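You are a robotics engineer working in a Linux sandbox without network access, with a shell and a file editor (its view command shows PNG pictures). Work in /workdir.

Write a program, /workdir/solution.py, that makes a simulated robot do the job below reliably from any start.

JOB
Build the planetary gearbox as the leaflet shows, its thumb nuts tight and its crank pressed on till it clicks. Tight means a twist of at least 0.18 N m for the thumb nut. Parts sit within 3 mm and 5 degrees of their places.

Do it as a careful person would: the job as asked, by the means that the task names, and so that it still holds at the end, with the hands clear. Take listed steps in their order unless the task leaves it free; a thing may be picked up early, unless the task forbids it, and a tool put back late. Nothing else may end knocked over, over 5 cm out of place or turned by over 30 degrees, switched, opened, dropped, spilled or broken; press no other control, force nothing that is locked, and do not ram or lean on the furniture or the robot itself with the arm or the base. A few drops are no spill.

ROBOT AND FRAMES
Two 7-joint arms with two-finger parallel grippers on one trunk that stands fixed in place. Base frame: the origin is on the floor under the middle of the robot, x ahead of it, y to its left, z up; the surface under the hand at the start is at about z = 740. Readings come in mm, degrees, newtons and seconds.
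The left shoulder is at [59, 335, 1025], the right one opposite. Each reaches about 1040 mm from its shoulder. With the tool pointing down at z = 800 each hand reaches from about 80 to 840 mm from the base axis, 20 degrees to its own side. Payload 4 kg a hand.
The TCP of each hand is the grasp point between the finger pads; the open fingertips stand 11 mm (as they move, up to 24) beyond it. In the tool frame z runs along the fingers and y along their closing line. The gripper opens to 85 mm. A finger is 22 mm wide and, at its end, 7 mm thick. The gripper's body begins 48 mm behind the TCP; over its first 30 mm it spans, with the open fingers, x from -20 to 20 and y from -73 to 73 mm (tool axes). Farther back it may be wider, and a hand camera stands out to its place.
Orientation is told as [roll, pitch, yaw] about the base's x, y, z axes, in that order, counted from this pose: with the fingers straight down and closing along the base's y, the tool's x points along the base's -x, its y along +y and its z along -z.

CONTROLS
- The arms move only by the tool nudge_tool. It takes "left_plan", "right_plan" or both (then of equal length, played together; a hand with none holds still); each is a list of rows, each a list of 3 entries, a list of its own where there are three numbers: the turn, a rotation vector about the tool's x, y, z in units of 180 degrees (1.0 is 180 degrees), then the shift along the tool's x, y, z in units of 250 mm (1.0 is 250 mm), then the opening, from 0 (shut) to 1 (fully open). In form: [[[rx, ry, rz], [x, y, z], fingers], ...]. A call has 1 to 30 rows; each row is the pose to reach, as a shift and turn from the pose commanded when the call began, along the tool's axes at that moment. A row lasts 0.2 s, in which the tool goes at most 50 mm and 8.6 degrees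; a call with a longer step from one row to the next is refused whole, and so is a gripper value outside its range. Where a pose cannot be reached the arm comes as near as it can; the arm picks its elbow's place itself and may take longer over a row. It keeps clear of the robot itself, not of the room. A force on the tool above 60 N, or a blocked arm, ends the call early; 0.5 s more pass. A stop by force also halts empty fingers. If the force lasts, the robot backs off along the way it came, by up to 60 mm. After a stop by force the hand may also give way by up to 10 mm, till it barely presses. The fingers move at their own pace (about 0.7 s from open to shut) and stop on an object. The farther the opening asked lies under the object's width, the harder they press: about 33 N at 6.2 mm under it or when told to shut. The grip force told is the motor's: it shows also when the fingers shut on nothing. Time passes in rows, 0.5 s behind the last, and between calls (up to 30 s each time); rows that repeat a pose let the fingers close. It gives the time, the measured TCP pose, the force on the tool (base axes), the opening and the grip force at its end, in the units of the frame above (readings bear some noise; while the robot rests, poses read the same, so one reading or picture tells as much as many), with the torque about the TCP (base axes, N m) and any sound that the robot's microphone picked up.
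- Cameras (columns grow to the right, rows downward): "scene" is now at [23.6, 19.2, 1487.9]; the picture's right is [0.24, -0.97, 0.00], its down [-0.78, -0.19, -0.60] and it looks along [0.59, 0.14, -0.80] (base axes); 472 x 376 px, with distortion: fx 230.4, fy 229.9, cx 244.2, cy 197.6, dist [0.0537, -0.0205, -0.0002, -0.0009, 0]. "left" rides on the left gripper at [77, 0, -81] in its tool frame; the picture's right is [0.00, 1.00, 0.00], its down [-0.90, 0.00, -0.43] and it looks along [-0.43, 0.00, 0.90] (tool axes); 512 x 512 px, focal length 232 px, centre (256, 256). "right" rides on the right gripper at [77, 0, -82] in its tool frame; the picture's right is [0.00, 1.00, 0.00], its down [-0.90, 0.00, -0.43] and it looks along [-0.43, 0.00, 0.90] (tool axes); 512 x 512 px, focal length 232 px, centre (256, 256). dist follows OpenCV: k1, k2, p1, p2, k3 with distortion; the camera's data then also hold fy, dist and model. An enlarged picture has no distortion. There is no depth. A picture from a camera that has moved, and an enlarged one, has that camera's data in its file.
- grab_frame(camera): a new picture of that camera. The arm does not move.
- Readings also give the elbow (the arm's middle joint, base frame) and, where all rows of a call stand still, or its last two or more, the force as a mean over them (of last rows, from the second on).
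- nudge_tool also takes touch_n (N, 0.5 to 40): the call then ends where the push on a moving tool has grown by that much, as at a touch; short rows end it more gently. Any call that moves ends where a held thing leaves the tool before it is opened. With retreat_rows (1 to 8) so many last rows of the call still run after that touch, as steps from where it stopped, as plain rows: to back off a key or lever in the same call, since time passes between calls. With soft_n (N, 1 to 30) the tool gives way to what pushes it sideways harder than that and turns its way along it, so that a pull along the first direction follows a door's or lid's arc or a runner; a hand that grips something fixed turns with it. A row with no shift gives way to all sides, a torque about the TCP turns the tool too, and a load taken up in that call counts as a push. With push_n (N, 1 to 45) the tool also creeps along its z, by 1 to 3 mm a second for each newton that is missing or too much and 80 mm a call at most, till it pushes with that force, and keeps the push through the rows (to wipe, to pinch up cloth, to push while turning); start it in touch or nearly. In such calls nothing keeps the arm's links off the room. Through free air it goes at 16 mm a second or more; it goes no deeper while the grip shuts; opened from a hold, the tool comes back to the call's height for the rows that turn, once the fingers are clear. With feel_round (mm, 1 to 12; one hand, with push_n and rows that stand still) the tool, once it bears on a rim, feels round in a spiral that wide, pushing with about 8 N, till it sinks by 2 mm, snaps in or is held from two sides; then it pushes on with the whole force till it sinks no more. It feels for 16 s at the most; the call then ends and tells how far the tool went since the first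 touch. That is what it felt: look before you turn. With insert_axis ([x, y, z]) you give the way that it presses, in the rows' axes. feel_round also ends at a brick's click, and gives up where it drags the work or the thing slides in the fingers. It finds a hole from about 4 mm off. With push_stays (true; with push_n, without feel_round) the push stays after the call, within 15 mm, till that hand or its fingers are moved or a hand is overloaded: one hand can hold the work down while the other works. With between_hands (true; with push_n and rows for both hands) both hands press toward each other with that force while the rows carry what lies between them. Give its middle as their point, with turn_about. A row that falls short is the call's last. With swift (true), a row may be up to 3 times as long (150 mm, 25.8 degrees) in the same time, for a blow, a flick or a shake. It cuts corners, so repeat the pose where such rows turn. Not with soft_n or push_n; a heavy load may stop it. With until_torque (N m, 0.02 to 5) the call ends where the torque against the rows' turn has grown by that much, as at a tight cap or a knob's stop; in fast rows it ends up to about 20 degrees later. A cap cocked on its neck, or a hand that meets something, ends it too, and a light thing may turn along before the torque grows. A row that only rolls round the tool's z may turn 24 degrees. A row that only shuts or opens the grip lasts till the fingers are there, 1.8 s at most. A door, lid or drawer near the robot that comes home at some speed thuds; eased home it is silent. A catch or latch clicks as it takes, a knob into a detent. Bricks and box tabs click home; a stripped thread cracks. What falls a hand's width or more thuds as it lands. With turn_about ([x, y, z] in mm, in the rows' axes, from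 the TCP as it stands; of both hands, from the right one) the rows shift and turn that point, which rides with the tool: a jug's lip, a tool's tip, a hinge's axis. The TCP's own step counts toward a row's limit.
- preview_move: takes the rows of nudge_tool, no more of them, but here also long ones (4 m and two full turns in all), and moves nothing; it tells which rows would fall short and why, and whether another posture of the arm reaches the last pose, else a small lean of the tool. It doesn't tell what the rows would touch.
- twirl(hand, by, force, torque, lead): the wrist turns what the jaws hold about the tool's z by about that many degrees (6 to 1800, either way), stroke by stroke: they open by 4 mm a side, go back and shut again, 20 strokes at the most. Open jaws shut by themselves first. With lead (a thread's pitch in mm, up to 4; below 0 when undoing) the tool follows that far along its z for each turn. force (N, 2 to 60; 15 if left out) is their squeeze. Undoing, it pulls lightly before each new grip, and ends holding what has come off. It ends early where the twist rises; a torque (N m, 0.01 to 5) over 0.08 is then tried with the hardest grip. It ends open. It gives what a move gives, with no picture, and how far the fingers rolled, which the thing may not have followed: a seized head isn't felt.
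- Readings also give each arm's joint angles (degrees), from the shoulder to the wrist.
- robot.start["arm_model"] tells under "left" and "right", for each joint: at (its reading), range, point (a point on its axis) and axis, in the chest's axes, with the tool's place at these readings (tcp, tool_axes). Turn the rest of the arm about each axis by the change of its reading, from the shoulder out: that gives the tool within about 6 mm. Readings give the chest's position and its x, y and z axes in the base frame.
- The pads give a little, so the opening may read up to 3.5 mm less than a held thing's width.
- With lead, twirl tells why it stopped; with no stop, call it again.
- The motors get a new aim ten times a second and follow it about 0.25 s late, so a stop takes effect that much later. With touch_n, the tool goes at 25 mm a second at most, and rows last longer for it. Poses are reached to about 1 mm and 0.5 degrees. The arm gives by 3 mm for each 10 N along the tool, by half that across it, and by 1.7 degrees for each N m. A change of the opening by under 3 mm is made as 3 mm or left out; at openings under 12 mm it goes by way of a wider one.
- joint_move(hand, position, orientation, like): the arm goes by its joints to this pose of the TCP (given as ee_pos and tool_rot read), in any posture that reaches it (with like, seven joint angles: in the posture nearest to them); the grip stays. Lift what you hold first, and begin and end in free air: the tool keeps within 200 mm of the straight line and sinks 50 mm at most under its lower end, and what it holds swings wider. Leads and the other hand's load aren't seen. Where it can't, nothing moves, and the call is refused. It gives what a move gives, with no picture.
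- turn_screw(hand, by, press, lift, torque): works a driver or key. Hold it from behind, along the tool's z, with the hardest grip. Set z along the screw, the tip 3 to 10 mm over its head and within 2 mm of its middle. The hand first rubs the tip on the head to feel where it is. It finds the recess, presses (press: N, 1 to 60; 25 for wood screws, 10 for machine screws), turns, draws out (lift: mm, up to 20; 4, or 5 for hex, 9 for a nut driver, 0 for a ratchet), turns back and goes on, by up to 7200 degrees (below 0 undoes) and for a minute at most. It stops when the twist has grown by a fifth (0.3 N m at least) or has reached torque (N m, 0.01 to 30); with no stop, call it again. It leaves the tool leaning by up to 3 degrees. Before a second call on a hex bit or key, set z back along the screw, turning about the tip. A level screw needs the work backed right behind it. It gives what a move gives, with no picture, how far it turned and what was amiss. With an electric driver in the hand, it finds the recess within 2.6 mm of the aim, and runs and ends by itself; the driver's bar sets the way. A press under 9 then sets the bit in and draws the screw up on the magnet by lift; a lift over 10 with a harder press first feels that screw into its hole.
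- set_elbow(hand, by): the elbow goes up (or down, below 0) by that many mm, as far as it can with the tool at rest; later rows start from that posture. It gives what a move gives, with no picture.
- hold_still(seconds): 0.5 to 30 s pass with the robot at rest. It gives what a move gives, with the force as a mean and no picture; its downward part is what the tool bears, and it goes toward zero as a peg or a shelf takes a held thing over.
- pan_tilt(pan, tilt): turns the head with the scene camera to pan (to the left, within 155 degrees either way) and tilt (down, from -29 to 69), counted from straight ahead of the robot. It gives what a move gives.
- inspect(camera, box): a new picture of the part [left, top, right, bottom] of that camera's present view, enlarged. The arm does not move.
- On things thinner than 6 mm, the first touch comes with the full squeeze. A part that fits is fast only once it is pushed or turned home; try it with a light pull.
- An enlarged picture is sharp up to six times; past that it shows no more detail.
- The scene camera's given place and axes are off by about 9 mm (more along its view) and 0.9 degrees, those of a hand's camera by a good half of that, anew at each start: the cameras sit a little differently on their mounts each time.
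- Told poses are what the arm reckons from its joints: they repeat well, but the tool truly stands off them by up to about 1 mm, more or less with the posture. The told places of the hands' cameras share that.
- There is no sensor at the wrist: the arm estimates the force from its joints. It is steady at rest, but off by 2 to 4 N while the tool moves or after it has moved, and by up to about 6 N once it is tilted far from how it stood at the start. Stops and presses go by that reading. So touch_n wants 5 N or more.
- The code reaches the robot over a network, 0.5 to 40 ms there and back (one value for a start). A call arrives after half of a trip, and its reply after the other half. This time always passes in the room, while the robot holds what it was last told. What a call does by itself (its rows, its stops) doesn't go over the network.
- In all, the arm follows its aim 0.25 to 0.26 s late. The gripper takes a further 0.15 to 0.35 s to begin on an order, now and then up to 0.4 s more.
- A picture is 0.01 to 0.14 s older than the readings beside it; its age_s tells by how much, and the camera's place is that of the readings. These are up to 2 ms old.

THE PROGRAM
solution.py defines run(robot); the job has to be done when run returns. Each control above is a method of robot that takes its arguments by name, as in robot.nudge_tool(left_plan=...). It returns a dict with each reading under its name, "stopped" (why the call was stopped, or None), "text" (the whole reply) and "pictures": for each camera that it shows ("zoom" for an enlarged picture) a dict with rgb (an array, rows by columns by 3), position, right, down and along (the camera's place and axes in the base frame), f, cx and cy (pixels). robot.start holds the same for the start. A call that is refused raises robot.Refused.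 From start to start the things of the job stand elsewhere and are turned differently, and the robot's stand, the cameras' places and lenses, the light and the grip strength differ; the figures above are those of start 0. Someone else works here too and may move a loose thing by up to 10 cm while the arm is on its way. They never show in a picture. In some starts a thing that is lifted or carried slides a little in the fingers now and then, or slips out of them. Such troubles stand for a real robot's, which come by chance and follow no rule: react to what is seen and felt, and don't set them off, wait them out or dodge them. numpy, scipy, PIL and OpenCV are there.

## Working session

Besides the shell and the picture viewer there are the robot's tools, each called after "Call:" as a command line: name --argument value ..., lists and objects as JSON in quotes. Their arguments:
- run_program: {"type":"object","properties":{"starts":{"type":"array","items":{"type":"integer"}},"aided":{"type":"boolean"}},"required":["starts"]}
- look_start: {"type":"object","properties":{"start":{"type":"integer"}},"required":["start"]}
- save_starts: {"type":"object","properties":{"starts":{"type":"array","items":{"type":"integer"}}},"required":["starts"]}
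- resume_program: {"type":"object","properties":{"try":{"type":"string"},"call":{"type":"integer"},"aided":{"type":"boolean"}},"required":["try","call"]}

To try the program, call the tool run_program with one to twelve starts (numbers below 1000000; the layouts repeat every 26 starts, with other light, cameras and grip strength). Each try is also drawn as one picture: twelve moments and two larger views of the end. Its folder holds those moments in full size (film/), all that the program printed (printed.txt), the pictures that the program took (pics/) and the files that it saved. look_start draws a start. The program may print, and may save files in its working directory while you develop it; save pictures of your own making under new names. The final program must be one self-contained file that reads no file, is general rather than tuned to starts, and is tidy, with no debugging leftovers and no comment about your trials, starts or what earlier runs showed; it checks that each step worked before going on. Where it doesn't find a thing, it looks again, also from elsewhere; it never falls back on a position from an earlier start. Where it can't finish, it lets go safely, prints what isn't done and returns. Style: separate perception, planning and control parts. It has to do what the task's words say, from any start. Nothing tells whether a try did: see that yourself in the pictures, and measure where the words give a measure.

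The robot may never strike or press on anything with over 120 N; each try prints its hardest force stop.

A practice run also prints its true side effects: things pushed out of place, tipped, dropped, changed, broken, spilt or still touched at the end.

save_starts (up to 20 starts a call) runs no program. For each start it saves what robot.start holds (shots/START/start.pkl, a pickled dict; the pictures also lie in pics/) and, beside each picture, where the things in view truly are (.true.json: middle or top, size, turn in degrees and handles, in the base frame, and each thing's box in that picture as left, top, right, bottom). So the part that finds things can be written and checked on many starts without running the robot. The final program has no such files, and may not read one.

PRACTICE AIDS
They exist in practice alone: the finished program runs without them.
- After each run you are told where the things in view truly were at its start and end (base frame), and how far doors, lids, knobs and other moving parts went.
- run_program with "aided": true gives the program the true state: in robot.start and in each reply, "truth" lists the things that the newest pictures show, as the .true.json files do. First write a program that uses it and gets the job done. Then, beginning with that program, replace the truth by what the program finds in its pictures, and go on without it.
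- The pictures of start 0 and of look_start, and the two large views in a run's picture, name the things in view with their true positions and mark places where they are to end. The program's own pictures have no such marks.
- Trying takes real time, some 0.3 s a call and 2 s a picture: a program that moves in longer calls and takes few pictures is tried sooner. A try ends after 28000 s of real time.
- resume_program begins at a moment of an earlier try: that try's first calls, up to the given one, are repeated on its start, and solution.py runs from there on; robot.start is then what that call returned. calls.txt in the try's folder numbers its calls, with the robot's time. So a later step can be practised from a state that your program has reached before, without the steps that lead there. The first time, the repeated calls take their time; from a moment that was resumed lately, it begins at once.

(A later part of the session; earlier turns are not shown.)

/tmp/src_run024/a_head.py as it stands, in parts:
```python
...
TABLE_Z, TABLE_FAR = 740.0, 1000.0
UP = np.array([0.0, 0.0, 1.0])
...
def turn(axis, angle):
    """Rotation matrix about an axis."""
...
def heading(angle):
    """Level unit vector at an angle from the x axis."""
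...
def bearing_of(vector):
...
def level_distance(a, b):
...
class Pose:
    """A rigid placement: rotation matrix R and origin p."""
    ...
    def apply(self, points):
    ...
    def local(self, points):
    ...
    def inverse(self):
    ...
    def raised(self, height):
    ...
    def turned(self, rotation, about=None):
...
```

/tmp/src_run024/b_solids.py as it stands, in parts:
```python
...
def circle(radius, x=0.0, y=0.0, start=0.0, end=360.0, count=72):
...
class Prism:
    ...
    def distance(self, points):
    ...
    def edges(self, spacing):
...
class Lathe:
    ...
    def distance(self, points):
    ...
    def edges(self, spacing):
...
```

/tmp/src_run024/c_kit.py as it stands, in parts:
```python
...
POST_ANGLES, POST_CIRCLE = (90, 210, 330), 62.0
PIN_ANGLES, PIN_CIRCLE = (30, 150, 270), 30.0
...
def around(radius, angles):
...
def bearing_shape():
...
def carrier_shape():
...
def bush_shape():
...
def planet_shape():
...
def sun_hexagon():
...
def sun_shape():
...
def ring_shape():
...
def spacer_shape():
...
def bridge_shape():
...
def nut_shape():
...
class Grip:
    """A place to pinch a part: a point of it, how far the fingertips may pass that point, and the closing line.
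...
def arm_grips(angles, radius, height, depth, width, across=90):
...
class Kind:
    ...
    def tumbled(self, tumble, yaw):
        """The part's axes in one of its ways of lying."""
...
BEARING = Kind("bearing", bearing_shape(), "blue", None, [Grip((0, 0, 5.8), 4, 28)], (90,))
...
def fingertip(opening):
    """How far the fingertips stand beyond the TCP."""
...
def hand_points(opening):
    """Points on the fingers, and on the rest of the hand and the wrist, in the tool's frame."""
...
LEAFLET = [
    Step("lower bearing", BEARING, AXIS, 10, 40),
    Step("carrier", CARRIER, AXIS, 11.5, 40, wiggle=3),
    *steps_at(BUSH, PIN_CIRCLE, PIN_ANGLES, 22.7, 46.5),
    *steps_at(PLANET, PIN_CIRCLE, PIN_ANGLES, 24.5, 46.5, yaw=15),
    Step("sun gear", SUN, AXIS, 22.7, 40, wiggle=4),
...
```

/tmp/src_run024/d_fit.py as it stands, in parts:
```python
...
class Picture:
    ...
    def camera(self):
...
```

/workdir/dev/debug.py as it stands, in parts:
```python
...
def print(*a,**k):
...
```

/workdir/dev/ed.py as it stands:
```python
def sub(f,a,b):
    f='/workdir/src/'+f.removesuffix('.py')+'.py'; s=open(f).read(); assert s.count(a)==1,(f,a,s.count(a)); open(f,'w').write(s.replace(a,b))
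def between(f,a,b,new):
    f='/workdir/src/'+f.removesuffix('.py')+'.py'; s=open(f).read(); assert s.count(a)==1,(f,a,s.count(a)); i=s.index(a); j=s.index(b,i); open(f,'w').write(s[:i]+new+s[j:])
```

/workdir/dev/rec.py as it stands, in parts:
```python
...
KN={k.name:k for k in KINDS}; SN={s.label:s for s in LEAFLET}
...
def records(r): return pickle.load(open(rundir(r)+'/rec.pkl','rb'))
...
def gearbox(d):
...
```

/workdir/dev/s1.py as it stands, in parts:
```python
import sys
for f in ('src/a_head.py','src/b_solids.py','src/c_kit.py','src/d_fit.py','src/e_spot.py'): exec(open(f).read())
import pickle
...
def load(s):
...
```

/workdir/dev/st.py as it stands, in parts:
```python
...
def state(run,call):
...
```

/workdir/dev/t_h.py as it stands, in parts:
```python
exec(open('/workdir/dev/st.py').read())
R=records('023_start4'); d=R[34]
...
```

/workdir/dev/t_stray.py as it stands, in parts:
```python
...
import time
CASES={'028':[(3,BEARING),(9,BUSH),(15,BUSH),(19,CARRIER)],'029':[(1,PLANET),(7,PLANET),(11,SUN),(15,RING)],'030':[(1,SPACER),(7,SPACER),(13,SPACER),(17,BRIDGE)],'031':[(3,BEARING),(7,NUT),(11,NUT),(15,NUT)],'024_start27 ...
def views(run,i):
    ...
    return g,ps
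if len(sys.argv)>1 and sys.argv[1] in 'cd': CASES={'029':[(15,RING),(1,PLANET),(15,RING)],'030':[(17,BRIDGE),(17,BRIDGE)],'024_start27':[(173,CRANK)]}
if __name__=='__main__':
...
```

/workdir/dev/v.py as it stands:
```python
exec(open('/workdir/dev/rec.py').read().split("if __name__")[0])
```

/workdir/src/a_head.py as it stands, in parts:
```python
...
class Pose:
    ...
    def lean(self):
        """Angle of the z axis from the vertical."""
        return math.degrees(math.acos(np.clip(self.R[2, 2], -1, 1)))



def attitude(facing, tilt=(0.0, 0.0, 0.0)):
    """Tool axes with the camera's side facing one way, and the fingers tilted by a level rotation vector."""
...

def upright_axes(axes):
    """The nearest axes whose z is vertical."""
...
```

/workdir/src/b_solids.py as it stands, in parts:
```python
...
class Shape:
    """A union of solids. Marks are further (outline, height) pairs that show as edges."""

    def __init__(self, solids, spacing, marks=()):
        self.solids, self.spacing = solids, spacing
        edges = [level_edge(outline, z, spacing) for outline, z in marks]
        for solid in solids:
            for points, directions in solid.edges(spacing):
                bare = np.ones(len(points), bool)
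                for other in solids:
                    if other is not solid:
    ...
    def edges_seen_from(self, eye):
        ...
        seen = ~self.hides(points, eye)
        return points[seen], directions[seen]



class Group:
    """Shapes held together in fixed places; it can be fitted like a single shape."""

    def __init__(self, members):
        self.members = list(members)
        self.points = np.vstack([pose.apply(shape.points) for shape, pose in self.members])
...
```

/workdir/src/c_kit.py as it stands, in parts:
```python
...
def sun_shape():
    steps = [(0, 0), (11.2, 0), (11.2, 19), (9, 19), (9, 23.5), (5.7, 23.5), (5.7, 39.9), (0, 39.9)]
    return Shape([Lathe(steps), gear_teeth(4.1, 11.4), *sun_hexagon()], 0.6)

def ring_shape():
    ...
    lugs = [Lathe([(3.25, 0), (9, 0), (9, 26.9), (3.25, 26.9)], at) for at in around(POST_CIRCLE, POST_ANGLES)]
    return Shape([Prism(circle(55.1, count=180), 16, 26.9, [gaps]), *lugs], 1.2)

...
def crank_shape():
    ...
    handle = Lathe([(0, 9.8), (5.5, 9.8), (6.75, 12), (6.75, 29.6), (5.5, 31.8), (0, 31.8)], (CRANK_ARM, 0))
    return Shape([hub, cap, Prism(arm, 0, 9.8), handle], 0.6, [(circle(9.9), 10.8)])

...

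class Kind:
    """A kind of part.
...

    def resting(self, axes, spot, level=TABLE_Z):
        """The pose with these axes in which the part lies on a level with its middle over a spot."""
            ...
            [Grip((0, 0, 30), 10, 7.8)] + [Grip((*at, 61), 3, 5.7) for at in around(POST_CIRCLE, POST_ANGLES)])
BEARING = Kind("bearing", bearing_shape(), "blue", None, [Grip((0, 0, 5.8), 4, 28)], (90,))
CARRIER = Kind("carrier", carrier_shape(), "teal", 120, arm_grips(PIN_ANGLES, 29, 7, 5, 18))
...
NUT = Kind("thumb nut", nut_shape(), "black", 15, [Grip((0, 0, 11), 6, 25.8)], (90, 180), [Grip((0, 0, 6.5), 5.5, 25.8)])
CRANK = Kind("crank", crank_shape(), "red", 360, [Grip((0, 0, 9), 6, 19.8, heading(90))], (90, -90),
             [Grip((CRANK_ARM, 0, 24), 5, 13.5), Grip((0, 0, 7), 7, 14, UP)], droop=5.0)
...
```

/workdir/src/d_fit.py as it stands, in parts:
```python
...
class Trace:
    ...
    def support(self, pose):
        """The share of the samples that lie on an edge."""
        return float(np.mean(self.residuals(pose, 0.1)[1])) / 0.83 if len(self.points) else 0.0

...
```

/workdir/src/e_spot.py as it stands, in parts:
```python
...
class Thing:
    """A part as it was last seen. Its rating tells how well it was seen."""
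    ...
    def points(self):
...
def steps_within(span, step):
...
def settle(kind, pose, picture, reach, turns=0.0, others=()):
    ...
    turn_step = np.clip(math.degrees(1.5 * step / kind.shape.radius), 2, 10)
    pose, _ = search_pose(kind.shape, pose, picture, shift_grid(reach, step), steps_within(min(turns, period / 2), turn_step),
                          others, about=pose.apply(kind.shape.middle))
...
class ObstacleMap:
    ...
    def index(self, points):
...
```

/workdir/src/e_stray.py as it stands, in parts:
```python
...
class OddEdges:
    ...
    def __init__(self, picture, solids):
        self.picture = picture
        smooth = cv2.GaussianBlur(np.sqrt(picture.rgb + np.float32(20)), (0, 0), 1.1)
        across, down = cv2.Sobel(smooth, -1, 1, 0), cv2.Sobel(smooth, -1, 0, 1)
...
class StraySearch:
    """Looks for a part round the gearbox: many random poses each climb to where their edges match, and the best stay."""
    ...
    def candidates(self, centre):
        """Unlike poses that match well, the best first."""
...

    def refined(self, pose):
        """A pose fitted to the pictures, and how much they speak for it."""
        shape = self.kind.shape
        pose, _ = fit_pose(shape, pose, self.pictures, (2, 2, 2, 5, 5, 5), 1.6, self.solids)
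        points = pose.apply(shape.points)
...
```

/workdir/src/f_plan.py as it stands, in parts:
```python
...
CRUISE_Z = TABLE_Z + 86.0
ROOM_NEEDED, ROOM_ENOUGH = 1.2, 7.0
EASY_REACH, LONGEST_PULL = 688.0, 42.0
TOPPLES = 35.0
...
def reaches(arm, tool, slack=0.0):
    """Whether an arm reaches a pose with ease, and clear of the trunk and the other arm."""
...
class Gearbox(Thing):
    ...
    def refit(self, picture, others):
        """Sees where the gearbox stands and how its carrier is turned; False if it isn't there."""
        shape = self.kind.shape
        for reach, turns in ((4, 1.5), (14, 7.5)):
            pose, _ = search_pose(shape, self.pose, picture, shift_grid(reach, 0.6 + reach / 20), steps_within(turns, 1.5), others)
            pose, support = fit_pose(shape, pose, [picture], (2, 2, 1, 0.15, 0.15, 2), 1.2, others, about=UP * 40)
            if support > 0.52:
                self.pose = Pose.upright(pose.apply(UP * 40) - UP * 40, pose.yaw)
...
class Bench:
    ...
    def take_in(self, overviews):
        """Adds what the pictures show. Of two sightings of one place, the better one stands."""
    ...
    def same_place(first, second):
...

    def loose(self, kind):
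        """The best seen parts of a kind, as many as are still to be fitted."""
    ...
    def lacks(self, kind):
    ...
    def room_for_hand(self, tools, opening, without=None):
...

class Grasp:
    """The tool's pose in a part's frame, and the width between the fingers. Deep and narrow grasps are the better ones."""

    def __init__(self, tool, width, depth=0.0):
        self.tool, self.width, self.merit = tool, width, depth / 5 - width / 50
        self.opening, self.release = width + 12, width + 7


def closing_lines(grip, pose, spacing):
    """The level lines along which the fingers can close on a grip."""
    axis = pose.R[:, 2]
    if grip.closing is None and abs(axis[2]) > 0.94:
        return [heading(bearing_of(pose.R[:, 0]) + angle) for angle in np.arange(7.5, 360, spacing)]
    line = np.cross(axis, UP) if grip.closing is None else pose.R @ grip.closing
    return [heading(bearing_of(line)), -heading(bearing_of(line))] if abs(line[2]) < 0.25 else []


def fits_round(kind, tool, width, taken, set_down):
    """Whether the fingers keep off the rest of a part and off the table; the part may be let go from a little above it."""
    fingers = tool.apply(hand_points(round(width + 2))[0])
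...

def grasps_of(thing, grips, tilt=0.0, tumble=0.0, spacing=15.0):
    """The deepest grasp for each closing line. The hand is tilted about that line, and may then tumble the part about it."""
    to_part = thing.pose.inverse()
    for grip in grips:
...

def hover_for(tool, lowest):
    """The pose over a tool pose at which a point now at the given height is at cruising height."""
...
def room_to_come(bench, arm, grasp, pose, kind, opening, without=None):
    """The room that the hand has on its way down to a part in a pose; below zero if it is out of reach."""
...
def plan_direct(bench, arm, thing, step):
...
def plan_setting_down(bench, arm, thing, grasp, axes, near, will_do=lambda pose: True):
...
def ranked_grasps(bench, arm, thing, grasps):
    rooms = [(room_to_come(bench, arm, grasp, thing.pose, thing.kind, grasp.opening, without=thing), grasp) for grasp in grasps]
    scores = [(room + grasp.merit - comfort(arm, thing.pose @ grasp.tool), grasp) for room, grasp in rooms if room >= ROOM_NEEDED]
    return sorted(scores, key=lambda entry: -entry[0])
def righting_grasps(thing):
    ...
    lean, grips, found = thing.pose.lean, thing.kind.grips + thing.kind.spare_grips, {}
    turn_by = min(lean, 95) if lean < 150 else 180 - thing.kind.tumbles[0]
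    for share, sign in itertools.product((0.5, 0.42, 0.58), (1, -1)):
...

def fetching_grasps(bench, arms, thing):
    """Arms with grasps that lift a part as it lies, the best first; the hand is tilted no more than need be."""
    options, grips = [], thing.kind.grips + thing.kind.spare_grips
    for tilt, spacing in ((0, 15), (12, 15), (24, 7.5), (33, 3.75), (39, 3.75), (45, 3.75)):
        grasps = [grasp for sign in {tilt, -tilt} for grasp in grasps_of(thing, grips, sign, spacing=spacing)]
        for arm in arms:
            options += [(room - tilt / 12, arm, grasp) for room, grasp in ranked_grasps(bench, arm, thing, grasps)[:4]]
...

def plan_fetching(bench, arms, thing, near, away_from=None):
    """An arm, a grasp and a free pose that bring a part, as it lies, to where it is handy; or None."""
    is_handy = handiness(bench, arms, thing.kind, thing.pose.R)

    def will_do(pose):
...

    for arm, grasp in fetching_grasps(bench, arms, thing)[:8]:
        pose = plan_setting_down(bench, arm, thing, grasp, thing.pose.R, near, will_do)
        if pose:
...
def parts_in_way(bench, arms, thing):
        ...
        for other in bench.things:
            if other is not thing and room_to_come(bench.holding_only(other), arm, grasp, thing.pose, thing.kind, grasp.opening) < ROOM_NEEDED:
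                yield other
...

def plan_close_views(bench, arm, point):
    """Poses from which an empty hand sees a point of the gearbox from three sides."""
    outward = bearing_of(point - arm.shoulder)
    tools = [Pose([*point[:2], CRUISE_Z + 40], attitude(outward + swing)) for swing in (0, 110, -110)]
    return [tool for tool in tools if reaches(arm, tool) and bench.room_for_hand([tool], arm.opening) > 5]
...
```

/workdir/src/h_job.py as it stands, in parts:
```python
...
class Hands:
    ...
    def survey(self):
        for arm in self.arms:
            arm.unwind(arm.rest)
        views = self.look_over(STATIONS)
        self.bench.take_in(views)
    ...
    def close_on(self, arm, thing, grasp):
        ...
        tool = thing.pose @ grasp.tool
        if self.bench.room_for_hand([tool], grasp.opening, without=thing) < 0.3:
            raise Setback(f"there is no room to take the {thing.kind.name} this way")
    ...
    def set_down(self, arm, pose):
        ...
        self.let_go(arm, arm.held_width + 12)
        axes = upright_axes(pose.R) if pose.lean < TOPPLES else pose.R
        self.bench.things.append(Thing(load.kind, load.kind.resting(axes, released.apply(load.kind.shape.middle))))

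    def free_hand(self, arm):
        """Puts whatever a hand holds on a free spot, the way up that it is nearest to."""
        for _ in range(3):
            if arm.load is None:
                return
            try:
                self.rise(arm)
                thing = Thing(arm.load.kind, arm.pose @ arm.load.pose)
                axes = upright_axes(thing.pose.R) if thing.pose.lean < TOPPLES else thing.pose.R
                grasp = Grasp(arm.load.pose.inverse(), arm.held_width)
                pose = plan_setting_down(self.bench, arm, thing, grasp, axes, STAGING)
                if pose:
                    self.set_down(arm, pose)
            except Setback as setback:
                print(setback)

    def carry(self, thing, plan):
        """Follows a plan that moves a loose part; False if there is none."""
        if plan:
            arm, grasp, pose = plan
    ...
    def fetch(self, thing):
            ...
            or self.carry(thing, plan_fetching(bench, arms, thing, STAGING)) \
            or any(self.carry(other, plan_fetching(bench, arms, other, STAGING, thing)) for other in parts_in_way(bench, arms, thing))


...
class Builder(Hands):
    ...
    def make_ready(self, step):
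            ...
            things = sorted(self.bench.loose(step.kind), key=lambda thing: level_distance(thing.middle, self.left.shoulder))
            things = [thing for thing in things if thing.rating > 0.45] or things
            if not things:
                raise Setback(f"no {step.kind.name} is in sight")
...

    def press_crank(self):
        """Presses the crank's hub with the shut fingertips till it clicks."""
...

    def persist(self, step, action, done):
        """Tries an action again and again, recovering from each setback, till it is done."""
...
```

```bash
cd /workdir; python3 - <<'E'
exec(open('/workdir/dev/ed.py').read())
# clarity
sub('b_solids','''    """A union of solids. Marks are further (outline, height) pairs that show as edges."""

    def __init__(self, solids, spacing, marks=()):
        self.solids, self.spacing = solids, spacing
''','''    """A union of solids.

    marks: further (outline, height) pairs that show as edges.
    clarity: how well its edges match in a good picture; less where faces of one colour meet.
    """

    def __init__(self, solids, spacing, marks=(), clarity=0.83):
        self.solids, self.spacing, self.clarity = solids, spacing, clarity
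''')
sub('b_solids','''    """Shapes held together in fixed places; it can be fitted like a single shape."""
''','''    """Shapes held together in fixed places; it can be fitted like a single shape."""

    clarity = 0.83
''')
sub('b_solids','''        return points[seen], directions[seen]



class Group''','''        return points[seen], directions[seen]


class Group''')
sub('a_head','''-1, 1)))



def attitude''','''-1, 1)))


def attitude''')
sub('d_fit','''        self.picture = picture
        eye = picture.camera.p''','''        self.picture, self.clarity = picture, shape.clarity
        eye = picture.camera.p''')
sub('d_fit','/ 0.83 if len','/ self.clarity if len')
sub('c_kit','*sun_hexagon()], 0.6)','*sun_hexagon()], 0.6, clarity=0.76)')
sub('c_kit','[gaps]), *lugs], 1.2)','[gaps]), *lugs], 1.2, clarity=0.76)')
sub('c_kit','0.6, [(circle(9.9), 10.8)])','0.6, [(circle(9.9), 10.8)], clarity=0.68)')
between('f_plan','        for reach, turns in ((4, 1.5), (14, 7.5)):','            pose, _ = search_pose','        for reach, turns, enough in ((4, 1.5, 0.52), (14, 7.5, 0.46)):\n')
sub('f_plan','if support > 0.52:','if support > enough:')
# kinds
sub('a_head','''def upright_axes(axes):''','''def turn_to_vertical(direction):
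    """The least turn that makes a direction point up."""
    axis = np.cross(direction, UP)
    sine = np.linalg.norm(axis)
    return Rotation.from_rotvec(axis / max(sine, 1e-9) * math.atan2(sine, direction[2])).as_matrix()


def upright_axes(axes):''')
sub('c_kit','''    def resting(self, axes, spot''','''    def at_rest(self, axes):
        """The axes turned by the least that lets the part lie still on a level."""
        spin = turn(UP, 0 if self.outline_turns else 90 - bearing_of(axes[2]))
        ups = [axes @ (self.tumbled(tumble, 0) @ spin)[2] for tumble in (0, *self.tumbles)]
        return turn_to_vertical(max(ups, key=lambda up: up[2])) @ axes

    def resting(self, axes, spot''')
sub('c_kit','''class Kind:''','''def end_grip(length, depth):
    return Grip(UP * length / 2, depth, length, UP)


class Kind:''')
between('c_kit','BEARING = Kind(','CRANK = Kind(','''BEARING = Kind("bearing", bearing_shape(), "blue", None, [Grip((0, 0, 5.8), 4, 28)], (90,), [end_grip(8, 5)])
CARRIER = Kind("carrier", carrier_shape(), "teal", 120, arm_grips(PIN_ANGLES, 29, 7, 5, 18),
               spare_grips=[Grip((*at, 26), 6, 7.6) for at in around(PIN_CIRCLE, PIN_ANGLES)])
BUSH = Kind("bush", bush_shape(), "yellow", None, [Grip((0, 0, 16), 8, 12)], (98, 180),
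            [Grip((0, 0, 0.7), 6, 18), end_grip(21.7, 4)])
PLANET = Kind("planet gear", planet_shape(), "orange", 30, [Grip((0, 0, 17.5), 4.5, 21)], (90, 124, 180),
              [Grip((0, 0, 6.2), 6, 33.9), end_grip(21.3, 6)])
SUN = Kind("sun gear", sun_shape(), "yellow", 60, [Grip((0, 0, 33), 7, 11.8)], (108,), [Grip((0, 0, 7.7), 6, 33.9)])
RING = Kind("ring gear", ring_shape(), "white", 120, arm_grips(POST_ANGLES, 56.7, 23, 7, 28.6, across=0),
            spare_grips=arm_grips([post + side for post in POST_ANGLES for side in (-40, 40)], 48.5, 22, 5, 13.3, across=0))
SPACER = Kind("spacer", spacer_shape(), "steel white", None, [Grip((0, 0, 9), 6, 15)], (90,), [end_grip(12, 5)])
BRIDGE = Kind("bridge", bridge_shape(), "blue", 120, arm_grips(POST_ANGLES, 34, 5.2, 3.5, 14))
NUT = Kind("thumb nut", nut_shape(), "black", 15, [Grip((0, 0, 11), 6, 25.8)], (90, 180),
           [Grip((0, 0, 6.5), 5.5, 25.8), end_grip(14.5, 6)])
''')
between('f_plan','class Grasp:','def fits_round(','''class Grasp:
    """The tool's pose in a part's frame, and the width between the fingers. Deep, narrow and level grasps are the better ones."""

    def __init__(self, tool, width, depth=0.0, slope=0.0):
        self.tool, self.width, self.merit = tool, width, depth / 5 - width / 50 - 6 * slope
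        self.opening, self.release = width + 12, width + 7


def closing_lines(grip, pose, spacing):
    """The lines, level or sloping a little, along which the fingers can close on a grip."""
    if grip.closing is None:
        first = 7.5 if abs(pose.R[2, 2]) > 0.985 else bearing_of(pose.R[2]) + 90
        lines = [heading(first + angle) for angle in np.arange(0, 360, spacing)]
    else:
        lines = [grip.closing, -grip.closing]
    return [pose.R @ line for line in lines if abs(pose.R[2] @ line) < 0.6]


''')
between('f_plan','    to_part = thing.pose.inverse()','def hover_for(','''    to_part, at_rest = thing.pose.inverse(), Pose(R=thing.kind.at_rest(thing.pose.R))
    for grip in grips:
        holds = itertools.product(np.linspace(grip.depth, 2.2, 4), steps_within(7.5, 2.5) if tilt else [0])
        holds = sorted(holds, key=lambda hold: abs(hold[1]) / 3 - hold[0])
        for line in closing_lines(grip, thing.pose, spacing):
            along = turn(line, tilt) @ (line * line[2] - UP) / math.sqrt(1 - line[2] ** 2)
            axes = np.array([np.cross(line, along), line, along]).T
            set_down = thing.pose.turned(turn(line, tumble)) if tumble else at_rest
            for depth, offset in holds:
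                tool = to_part @ Pose(thing.pose.apply(grip.point) - axes @ [offset, 0, fingertip(grip.width) - depth], axes)
                if fits_round(thing.kind, tool, grip.width, thing.pose, set_down):
                    yield Grasp(tool, grip.width, depth, abs(line[2]))
                    break


''')
sub('f_plan','''    is_handy = handiness(bench, arms, thing.kind, thing.pose.R)
''','''    axes = thing.kind.at_rest(thing.pose.R)
    is_handy = handiness(bench, arms, thing.kind, axes)
''')
sub('f_plan','plan_setting_down(bench, arm, thing, grasp, thing.pose.R, near, will_do)','plan_setting_down(bench, arm, thing, grasp, axes, near, will_do)')
# stray search: one entry point
between('e_stray','    def refined(self','zzzz' if False else '        shape = self.kind.shape\n        pose, _ = fit_pose','''    def refined(self, pose):
        """A pose fitted to the pictures, and how much they speak for it; a part neither floats nor lies within another."""
''')
s=open('/workdir/src/e_stray.py').read()
s+='''
    def find(self, centre):
        """The part, or None. Either end of a bearing or a spacer may count as its top."""
        poses = itertools.islice(self.candidates(centre), 12)
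        pose, evidence = max(map(self.refined, poses), key=lambda found: found[1])
        if self.kind in (BEARING, SPACER) and pose.lean > 90:
            pose = pose @ Pose(UP * self.kind.height, turn((1, 0, 0), 180))
        return Thing(self.kind, pose) if evidence > 70 else None
'''
open('/workdir/src/e_stray.py','w').write(s)
E
cat > dev/t_stray2.py <<'E'
exec(open('/workdir/dev/st.py').read())
src=open('/workdir/dev/t_stray.py').read(); exec(src[src.index('CASES='):src.index('if len(sys.argv)>1')])
STATE={'028':('024_start9',106),'029':('024_start12',267),'030':('024_start37',381),'031':('024_start27',529),'024_start27':('024_start27',652)}
import os
for run in sys.argv[1:]:
    f=f'/workdir/dev/strays_{run}.pkl'
    if not os.path.exists(f):
        known=[]; out=[]
        for i,kind in CASES[run]:
            g,ps=views(run,i); t=StraySearch(kind,ps,[g.solid,*known]).find(g.middle)
            if t: known.append(t.solid); out.append((i,kind.name,t.pose.p,t.pose.R))
        pickle.dump(out,open(f,'wb'))
    for i,name,p,R in pickle.load(open(f,'rb')):
        b=state(*STATE[run]); b.bench.gearbox=gearbox(records(run)[i]); t=Thing(KN[name],Pose(p,R)); t0=time.time()
        b.bench.things=[x for x in b.bench.things if x.kind is not t.kind]+[t]
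        step=next(s for s in LEAFLET if s.kind is t.kind and s not in b.bench.gearbox.fitted)
        def show(pl): return pl and f'{pl[0].side} w{pl[1].width} tilt {180-(t.pose@pl[1].tool).lean:.0f} room {room_to_come(b.bench,pl[0],pl[1],t.pose,t.kind,pl[1].opening,t):.1f} -> lean {pl[2].lean:.0f} tilt {180-(pl[2]@pl[1].tool).lean:.0f}'
        d=plan_direct(b.bench,b.left,t,step)
        r=t.pose.lean>10 and plan_righting(b.bench,b.arms,t,STAGING)
        print(run,i,name,'lean',round(t.pose.lean),'| direct',bool(d),'| right',show(r),'| fetch',not(d or r) and show(plan_fetching(b.bench,b.arms,t,STAGING)),'t',round(time.time()-t0),flush=True)
E
export OMP_NUM_THREADS=1 OPENBLAS_NUM_THREADS=1
(timeout 570 python3 -u dev/t_stray2.py 028 029 > /tmp/a.txt 2>&1 &  timeout 570 python3 -u dev/t_stray2.py 030 031 024_start27 > /tmp/b.txt 2>&1; wait); cat /tmp/a.txt /tmp/b.txt
```

```text
028 3 bearing lean 0 | direct True | right False | fetch False t 1
028 9 bush lean 0 | direct True | right False | fetch False t 1
028 15 bush lean 99 | direct False | right None | fetch right w21.7 tilt 9 room 1.6 -> lean 98 tilt 8 t 4
028 19 carrier lean 82 | direct False | right None | fetch None t 3
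029 1 planet gear lean 127 | direct False | right None | fetch left w33.9 tilt 12 room 7.0 -> lean 124 tilt 13 t 2
029 7 planet gear lean 21 | direct False | right left w21 tilt 9 room 7.0 -> lean 0 tilt 12 | fetch False t 2
029 15 ring gear lean 24 | direct False | right left w13.3 tilt 11 room 7.0 -> lean 0 tilt 14 | fetch False t 2
030 1 spacer lean 0 | direct True | right False | fetch False t 2
030 7 spacer lean 3 | direct True | right False | fetch False t 2
030 13 spacer lean 88 | direct False | right None | fetch left w15 tilt 0 room 1.5 -> lean 90 tilt 2 t 4
030 17 bridge lean 29 | direct False | right None | fetch right w14 tilt 40 room 7.0 -> lean 0 tilt 48 t 2
031 3 bearing lean 32 | direct False | right None | fetch None t 9
031 15 thumb nut lean 179 | direct False | right left w25.8 tilt 45 room 3.5 -> lean 91 tilt 45 | fetch False t 3
024_start27 173 crank lean 48 | direct False | right left w13.5 tilt 28 room 7.0 -> lean 0 tilt 20 | fetch False t 1
```

```bash
cd /workdir; cat > /tmp/q.py <<'E'
exec(open('/workdir/dev/st.py').read())
STATE={'028':('024_start9',106),'031':('024_start27',529)}
for run,idx in (('028',19),('031',3)):
    i,name,p,R=next(x for x in pickle.load(open(f'/workdir/dev/strays_{run}.pkl','rb')) if x[0]==idx)
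    b=state(*STATE[run]); b.bench.gearbox=gearbox(records(run)[i]); t=Thing(KN[name],Pose(p,R))
    b.bench.things=[x for x in b.bench.things if x.kind is not t.kind]+[t]
    print(name,'local',b.bench.gearbox.pose.local(t.middle),'up',t.pose.R[2],'axis',t.pose.R[:,2])
    G=righting_grasps(t)
    def rep(G):
        out=[]
        for g in G:
            tool=t.pose@g.tool
            out.append((round(b.bench.room_for_hand([tool],g.opening,t),1),round(b.bench.room_for_hand([tool],g.width+5,t),1),g.width,round(180-tool.lean),[reaches(a,tool) for a in b.arms]))
        return sorted(out,reverse=True)[:6]
    print(' right',len(G),rep(G))
    for arm in b.arms:
        for _,g in ranked_grasps(b.bench,arm,t,G)[:3]: print('  sd',arm.side,plan_setting_down(b.bench,arm,t,g,G[g],STAGING))
    for tilt in (0,12,24,33,45):
        G=[g for s in {tilt,-tilt} for g in grasps_of(t,t.kind.grips+t.kind.spare_grips,s,spacing=7.5)]
        print(' fetch',tilt,len(G),rep(G)[:3])
E
timeout 300 python3 -u /tmp/q.py
```

```text
carrier local [-3.93 50.76 32.5 ] up [0.86 0.49 0.14] axis [0.99 0.04 0.14]
 right 24 [(7.0, 7.0, 18, 41, [False, False]), (7.0, 7.0, 18, 41, [False, False]), (7.0, 7.0, 18, 34, [False, False]), (7.0, 7.0, 18, 34, [False, False]), (3.6, 1.6, 7.6, 41, [False, False]), (3.6, 1.6, 7.6, 41, [False, False])]
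 fetch 0 56 [(7.0, 7.0, 18, 0, [True, False]), (7.0, 7.0, 18, 0, [False, False]), (4.8, 3.0, 7.6, 15, [True, True])]
 fetch 12 112 [(7.0, 7.0, 18, 12, [True, True]), (7.0, 7.0, 18, 12, [True, True]), (7.0, 7.0, 18, 12, [True, False])]
 fetch 24 110 [(7.0, 7.0, 18, 24, [False, False]), (7.0, 7.0, 18, 24, [False, False]), (5.2, 3.2, 7.6, 28, [True, True])]
 fetch 33 90 [(7.0, 7.0, 18, 33, [False, False]), (7.0, 7.0, 18, 33, [False, False]), (5.3, 3.3, 7.6, 36, [True, False])]
 fetch 45 82 [(5.4, 3.4, 7.6, 47, [True, True]), (5.4, 3.4, 7.6, 47, [True, True]), (4.9, 3.1, 7.6, 49, [True, True])]
bearing local [-17.32 -32.67  45.74] up [ 0.02 -0.53  0.85] axis [-0.52  0.05  0.85]
 right 6 [(-3.2, -3.4, 28, 16, [True, True]), (-3.2, -3.4, 28, 16, [True, True]), (-3.3, -3.4, 28, 18, [True, True]), (-3.3, -3.4, 28, 18, [True, True]), (-3.4, -3.6, 28, 13, [True, True]), (-3.4, -3.6, 28, 13, [True, True])]
 fetch 0 26 [(-1.9, -2.3, 28, 22, [True, False]), (-1.9, -2.3, 28, 22, [False, False]), (-2.5, -3.5, 28, 19, [True, True])]
 fetch 12 44 [(-2.2, -3.2, 28, 22, [True, True]), (-2.2, -3.2, 28, 22, [False, True]), (-2.5, -3.2, 28, 22, [True, True])]
 fetch 24 44 [(-2.0, -2.2, 28, 30, [True, True]), (-2.0, -2.2, 28, 30, [True, False]), (-2.1, -2.2, 28, 28, [True, True])]
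 fetch 33 44 [(-1.9, -2.1, 28, 37, [True, True]), (-1.9, -2.1, 28, 37, [True, False]), (-2.2, -2.1, 28, 37, [True, True])]
 fetch 45 36 [(-2.2, -2.0, 28, 47, [False, True]), (-2.2, -2.0, 28, 47, [False, False]), (-2.3, -2.4, 28, 47, [False, False])]
```

```bash
cd /workdir; cat > /tmp/q.py <<'E'
exec(open('/workdir/dev/st.py').read())
run,idx='031',3
i,name,p,R=next(x for x in pickle.load(open(f'/workdir/dev/strays_{run}.pkl','rb')) if x[0]==idx)
b=state('024_start27',529); g=b.bench.gearbox=gearbox(records(run)[i]); 
cases=[Thing(KN[name],Pose(p,R)),Thing(NUT,NUT.resting(np.eye(3),(459,135),750))]
for t in cases:
  b.bench.things=[t]; grip=t.kind.grips[0]; res=[]; print(t.kind.name,g.pose.local(t.middle),np.hypot(*g.pose.local(t.middle)[:2]))
  for tilt in (0,20,-20,40,-40):
    for line in closing_lines(grip,t.pose,15):
        along = turn(line, tilt) @ (line * line[2] - UP) / math.sqrt(1 - line[2] ** 2)
        axes = np.array([np.cross(line, along), line, along]).T
        for depth in (0.5,2.2,4):
          for offset in (0,-5,5,-8.5,8.5):
            tool=Pose(t.pose.apply(grip.point) - axes @ [offset, 0, fingertip(grip.width) - depth], axes)
            f=tool.apply(hand_points(round(grip.width+5))[0]); f=f[f[:,2]<812]
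            r=g.kind.shape.distance(g.pose.local(f)).min()
            res.append((round(r,1),tilt,round(bearing_of(line)),depth,offset,round(180-tool.lean)))
  print(sorted(res,reverse=True)[:12])
E
timeout 300 python3 -u /tmp/q.py; python3 dev/rec.py 031 7-9 3 500 x
```

```text
bearing [-17.32 -32.67  45.74] 36.98032200987557
[(np.float64(0.7), 0, 29, 0.5, 8.5, 27), (np.float64(0.7), 0, -151, 0.5, -8.5, 27), (np.float64(0.1), 0, 29, 0.5, 5, 27), (np.float64(0.1), 0, -151, 0.5, -5, 27), (np.float64(-0.1), 20, -151, 0.5, -8.5, 33), (np.float64(-0.1), -20, 29, 0.5, 8.5, 33), (np.float64(-0.2), 20, 29, 0.5, -5, 33), (np.float64(-0.2), -20, -151, 0.5, 5, 33), (np.float64(-0.5), 20, 29, 0.5, 5, 33), (np.float64(-0.5), -20, -151, 0.5, -5, 33), (np.float64(-0.6), 20, 29, 0.5, 8.5, 33), (np.float64(-0.6), 20, 29, 0.5, 0, 33)]
thumb nut [-22.46  65.67  17.84] 69.40192385143689
[(np.float64(4.5), 20, -143, 0.5, 8.5, 20), (np.float64(4.5), -20, 38, 0.5, -8.5, 20), (np.float64(4.0), 0, 38, 4, -8.5, 0), (np.float64(4.0), 0, 38, 2.2, -8.5, 0), (np.float64(4.0), 0, 38, 0.5, -8.5, 0), (np.float64(4.0), 0, -143, 4, 8.5, 0), (np.float64(4.0), 0, -143, 2.2, 8.5, 0), (np.float64(4.0), 0, -143, 0.5, 8.5, 0), (np.float64(3.2), 20, -143, 2.2, 8.5, 20), (np.float64(3.2), -20, 38, 2.2, -8.5, 20), (np.float64(3.0), 20, -143, 0.5, 5, 20), (np.float64(3.0), -20, 38, 0.5, -5, 20)]
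```

```bash
cd /workdir; python3 - <<'E'
exec(open('/workdir/dev/ed.py').read())
sub('c_kit','''arm_grips(PIN_ANGLES, 29, 7, 5, 18),
               spare_grips=[''','''arm_grips(PIN_ANGLES, 29, 7, 5, 18), (-102.5, 180),
               [''')
sub('c_kit','''        spin = turn(UP, 0 if self.outline_turns else 90 - bearing_of(axes[2]))
        ups = [axes @ (self.tumbled(tumble, 0) @ spin)[2] for tumble in (0, *self.tumbles)]
''','''        spins = range(0, 360, self.period) if self.outline_turns else [90 - bearing_of(axes[2])]
        ups = [axes @ (self.tumbled(tumble, 0) @ turn(UP, spin))[2] for tumble in (0, *self.tumbles) for spin in spins]
''')
sub('f_plan','180 - thing.kind.tumbles[0]','180 - abs(next(iter(thing.kind.tumbles), 90))')
between('f_plan','class Grasp:','def closing_lines(','''class Grasp:
    """The tool's pose in a part's frame, and the width between the fingers.

    A snug grasp opens the fingers no more than need be, and lets them brush past the things beside the part.
    """

    def __init__(self, tool, width, merit=0.0, snug=False):
        self.tool, self.width, self.merit = tool, width, merit
        self.opening, self.release, self.room_needed = width + (5 if snug else 12), width + 7, -1.5 if snug else 1.2


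''')
between('f_plan','def grasps_of(','def hover_for(','''def grasps_of(thing, grips, tilt=0.0, tumble=0.0, spacing=15.0, snug=False):
    """For each closing line the deepest grasp, or all that are snug. Deep, narrow and level grasps have more merit.

    The hand is tilted about that line, and may then tumble the part about it.
    """
    to_part, at_rest = thing.pose.inverse(), Pose(R=thing.kind.at_rest(thing.pose.R))
    for grip in grips:
        holds = itertools.product(np.linspace(grip.depth, 2.2, 4), steps_within(7.5, 2.5) if tilt else [0])
        holds = sorted(itertools.product((grip.depth, 2.5, 1), (0, -8, 8)) if snug else holds, key=lambda hold: abs(hold[1]) / 3 - hold[0])
        for line in closing_lines(grip, thing.pose, spacing):
            along = turn(line, tilt) @ (line * line[2] - UP) / math.sqrt(1 - line[2] ** 2)
            axes = np.array([np.cross(line, along), line, along]).T
            set_down = thing.pose.turned(turn(line, tumble)) if tumble else at_rest
            for depth, offset in holds:
                tool = to_part @ Pose(thing.pose.apply(grip.point) - axes @ [offset, 0, fingertip(grip.width) - depth], axes)
                if fits_round(thing.kind, tool, grip.width, thing.pose, set_down):
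                    yield Grasp(tool, grip.width, depth / 5 - grip.width / 50 - 6 * abs(line[2]), snug)
                    if not snug:
                        break


''')
sub('f_plan','for room, grasp in rooms if room >= ROOM_NEEDED]','for room, grasp in rooms if room >= grasp.room_needed]')
sub('f_plan','ROOM_NEEDED, ROOM_ENOUGH = 1.2, 7.0','ROOM_ENOUGH = 7.0')
sub('f_plan','thing.kind, grasp.opening) < ROOM_NEEDED:','thing.kind, grasp.opening) < grasp.room_needed:')
sub('f_plan','''def fetching_grasps(bench, arms, thing):''','''def fetching_grasps(bench, arms, thing, snug=False):''')
sub('f_plan','''    for tilt, spacing in ((0, 15), (12, 15), (24, 7.5), (33, 3.75), (39, 3.75), (45, 3.75)):
        grasps = [grasp for sign in {tilt, -tilt} for grasp in grasps_of(thing, grips, sign, spacing=spacing)]
''','''    for tilt, spacing in ((0, 15), (24, 15)) if snug else ((0, 15), (12, 15), (24, 7.5), (33, 3.75), (39, 3.75), (45, 3.75)):
        grasps = [grasp for sign in {tilt, -tilt} for grasp in grasps_of(thing, grips, sign, spacing=spacing, snug=snug)]
''')
sub('f_plan','def plan_fetching(bench, arms, thing, near, away_from=None):','def plan_fetching(bench, arms, thing, near, away_from=None, snug=False):')
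sub('f_plan','in fetching_grasps(bench, arms, thing)[:8]','in fetching_grasps(bench, arms, thing, snug)[:8]')
sub('f_plan','''    def loose(self, kind):''','''    def strays(self, kind):
        """The loose parts of a kind that lie on or against the gearbox."""
        shape, pose = self.gearbox.solid
        return [thing for thing in self.things if thing.kind is kind and shape.distance(pose.local(thing.points)).min() < 5]

    def loose(self, kind):''')
sub('f_plan','''def plan_close_views(bench, arm, point):''','''def plan_close_views(bench, arm, point, height=40.0):''')
sub('f_plan','CRUISE_Z + 40], attitude(outward + swing))','CRUISE_Z + height], attitude(outward + swing))')
sub('h_job','without=thing) < 0.3:','without=thing) < grasp.room_needed - 0.9:')
sub('h_job','''        axes = upright_axes(pose.R) if pose.lean < TOPPLES else pose.R
        self.bench.things.append(Thing(load.kind, load.kind.resting(axes, released.apply(load.kind.shape.middle))))
''','''        middle = released.apply(load.kind.shape.middle)
        self.bench.things.append(Thing(load.kind, load.kind.resting(load.kind.at_rest(pose.R), middle)))
''')
between('h_job','    def free_hand(','    def carry(','''    def free_hand(self, arm):
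        """Puts whatever a hand holds on a free spot, the way up that it is nearest to; failing that, down where it is."""
        for _ in range(3):
            if arm.load is None:
                return
            try:
                self.rise(arm)
                thing = Thing(arm.load.kind, arm.pose @ arm.load.pose)
                grasp = Grasp(arm.load.pose.inverse(), arm.held_width)
                pose = plan_setting_down(self.bench, arm, thing, grasp, thing.kind.at_rest(thing.pose.R), STAGING)
                if pose:
                    self.set_down(arm, pose)
            except Setback as setback:
                print(setback)
        if arm.load:
            arm.feel_toward(arm.pose.raised(TABLE_Z - 3 - arm.lowest), 6)
            self.let_go(arm, arm.held_width + 7)

''')
sub('h_job','''for other in parts_in_way(bench, arms, thing))
''','''for other in parts_in_way(bench, arms, thing)) \\
            or self.carry(thing, plan_fetching(bench, arms, thing, STAGING, snug=True))
''')
sub('h_job','''            things = [thing for thing in things if thing.rating > 0.45] or things
''','''            things = self.bench.strays(step.kind) or [thing for thing in things if thing.rating > 0.45] or things
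''')
sub('h_job','''    def press_crank(self):''','''    def look_for_stray(self, kind):
        """Looks from several sides for a part that has fallen on or against the gearbox."""
        arm, gearbox, pictures = self.left, self.bench.gearbox, []
        arm.opening = arm.FULL_OPENING
        for view in plan_close_views(self.bench, arm, gearbox.middle, 45 + kind.radius):
            self.travel(arm, view)
            picture = arm.picture_of(gearbox.points, 15 + 1.3 * kind.radius)
            gearbox.refit(picture, [])
            pictures.append((picture, gearbox.pose))
        for picture, seen in pictures:
            picture.tool = gearbox.pose @ seen.inverse() @ picture.tool
        known = [thing.solid for thing in self.bench.everything if level_distance(thing.middle, gearbox.middle) < 220 and thing.rating > 0.5]
        stray = pictures and StraySearch(kind, [picture for picture, _ in pictures], known).find(gearbox.middle)
        if stray:
            self.bench.things = [thing for thing in self.bench.things if not self.bench.same_place(thing, stray)] + [stray]

    def press_crank(self):''')
between('h_job','        for arm in self.arms:\n            self.free_hand(arm)\n            if arm.load:','    def persist(','''        bench = self.bench
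        for arm in self.arms:
            self.free_hand(arm)
        if setback.places:
            bench.take_in(self.look_over(setback.places))
        for stray in bench.strays(step.kind):
            bench.things.remove(stray)
        if bench.lacks(step.kind) and step not in bench.gearbox.fitted and not self.see_on_seat(step):
            self.look_for_stray(step.kind)
        for spots in (STATIONS, FURTHER_STATIONS):
            if bench.lacks(step.kind):
                bench.take_in(self.look_over(spots))

''')
E
grep -n "TOPPLES\|upright_axes" src/*.py | cut -c1-170
sed -i "s/| fetch',not(d or r) and show(plan_fetching(b.bench,b.arms,t,STAGING))/| fetch',not(d or r) and show(plan_fetching(b.bench,b.arms,t,STAGING) or plan_fetching(b.bench,b.arms,t,STAGING,snug=True))/" dev/t_stray2.py; timeout 400 python3 -u dev/t_stray2.py 028 031 | grep -v "direct True"
```

```text
src/a_head.py:128:def upright_axes(axes):
src/f_plan.py:11:TOPPLES = 35.0
src/f_plan.py:342:                found[grasp] = upright_axes(axes) if Pose(R=axes).lean < 10 else axes
src/f_plan.py:353:    if thing.pose.lean > TOPPLES:
028 15 bush lean 99 | direct False | right None | fetch right w21.7 tilt 9 room 1.6 -> lean 98 tilt 8 t 5
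028 19 carrier lean 82 | direct False | right None | fetch left w18 tilt 0 room 7.0 -> lean 103 tilt 21 t 3
031 3 bearing lean 32 | direct False | right None | fetch None t 15
031 15 thumb nut lean 179 | direct False | right left w25.8 tilt 45 room 3.5 -> lean 91 tilt 45 | fetch False t 2
```

```bash
cd /workdir && ls && wc -l src/*.py && ls runs | tail -30
```

```text
__pycache__
dev
pics
runs
shots
solution.py
src
start0
   130 src/a_head.py
   198 src/b_solids.py
   244 src/c_kit.py
   175 src/d_fit.py
   325 src/e_spot.py
   125 src/e_stray.py
   490 src/f_plan.py
   147 src/g_control.py
   501 src/h_job.py
  2335 total
014_start11
015_start11
016_start11
017_start11
018_start11
019_start1
019_start11
019_start2
019_start6
020_start0
020_start3
020_start4
020_start5
020_start7
020_start8
021_start4
022_start3
023_start4
024_start10
024_start12
024_start27
024_start37
024_start9
025_start10
026_start10
027_start4
028_start9
029_start12
030_start37
031_start27
```

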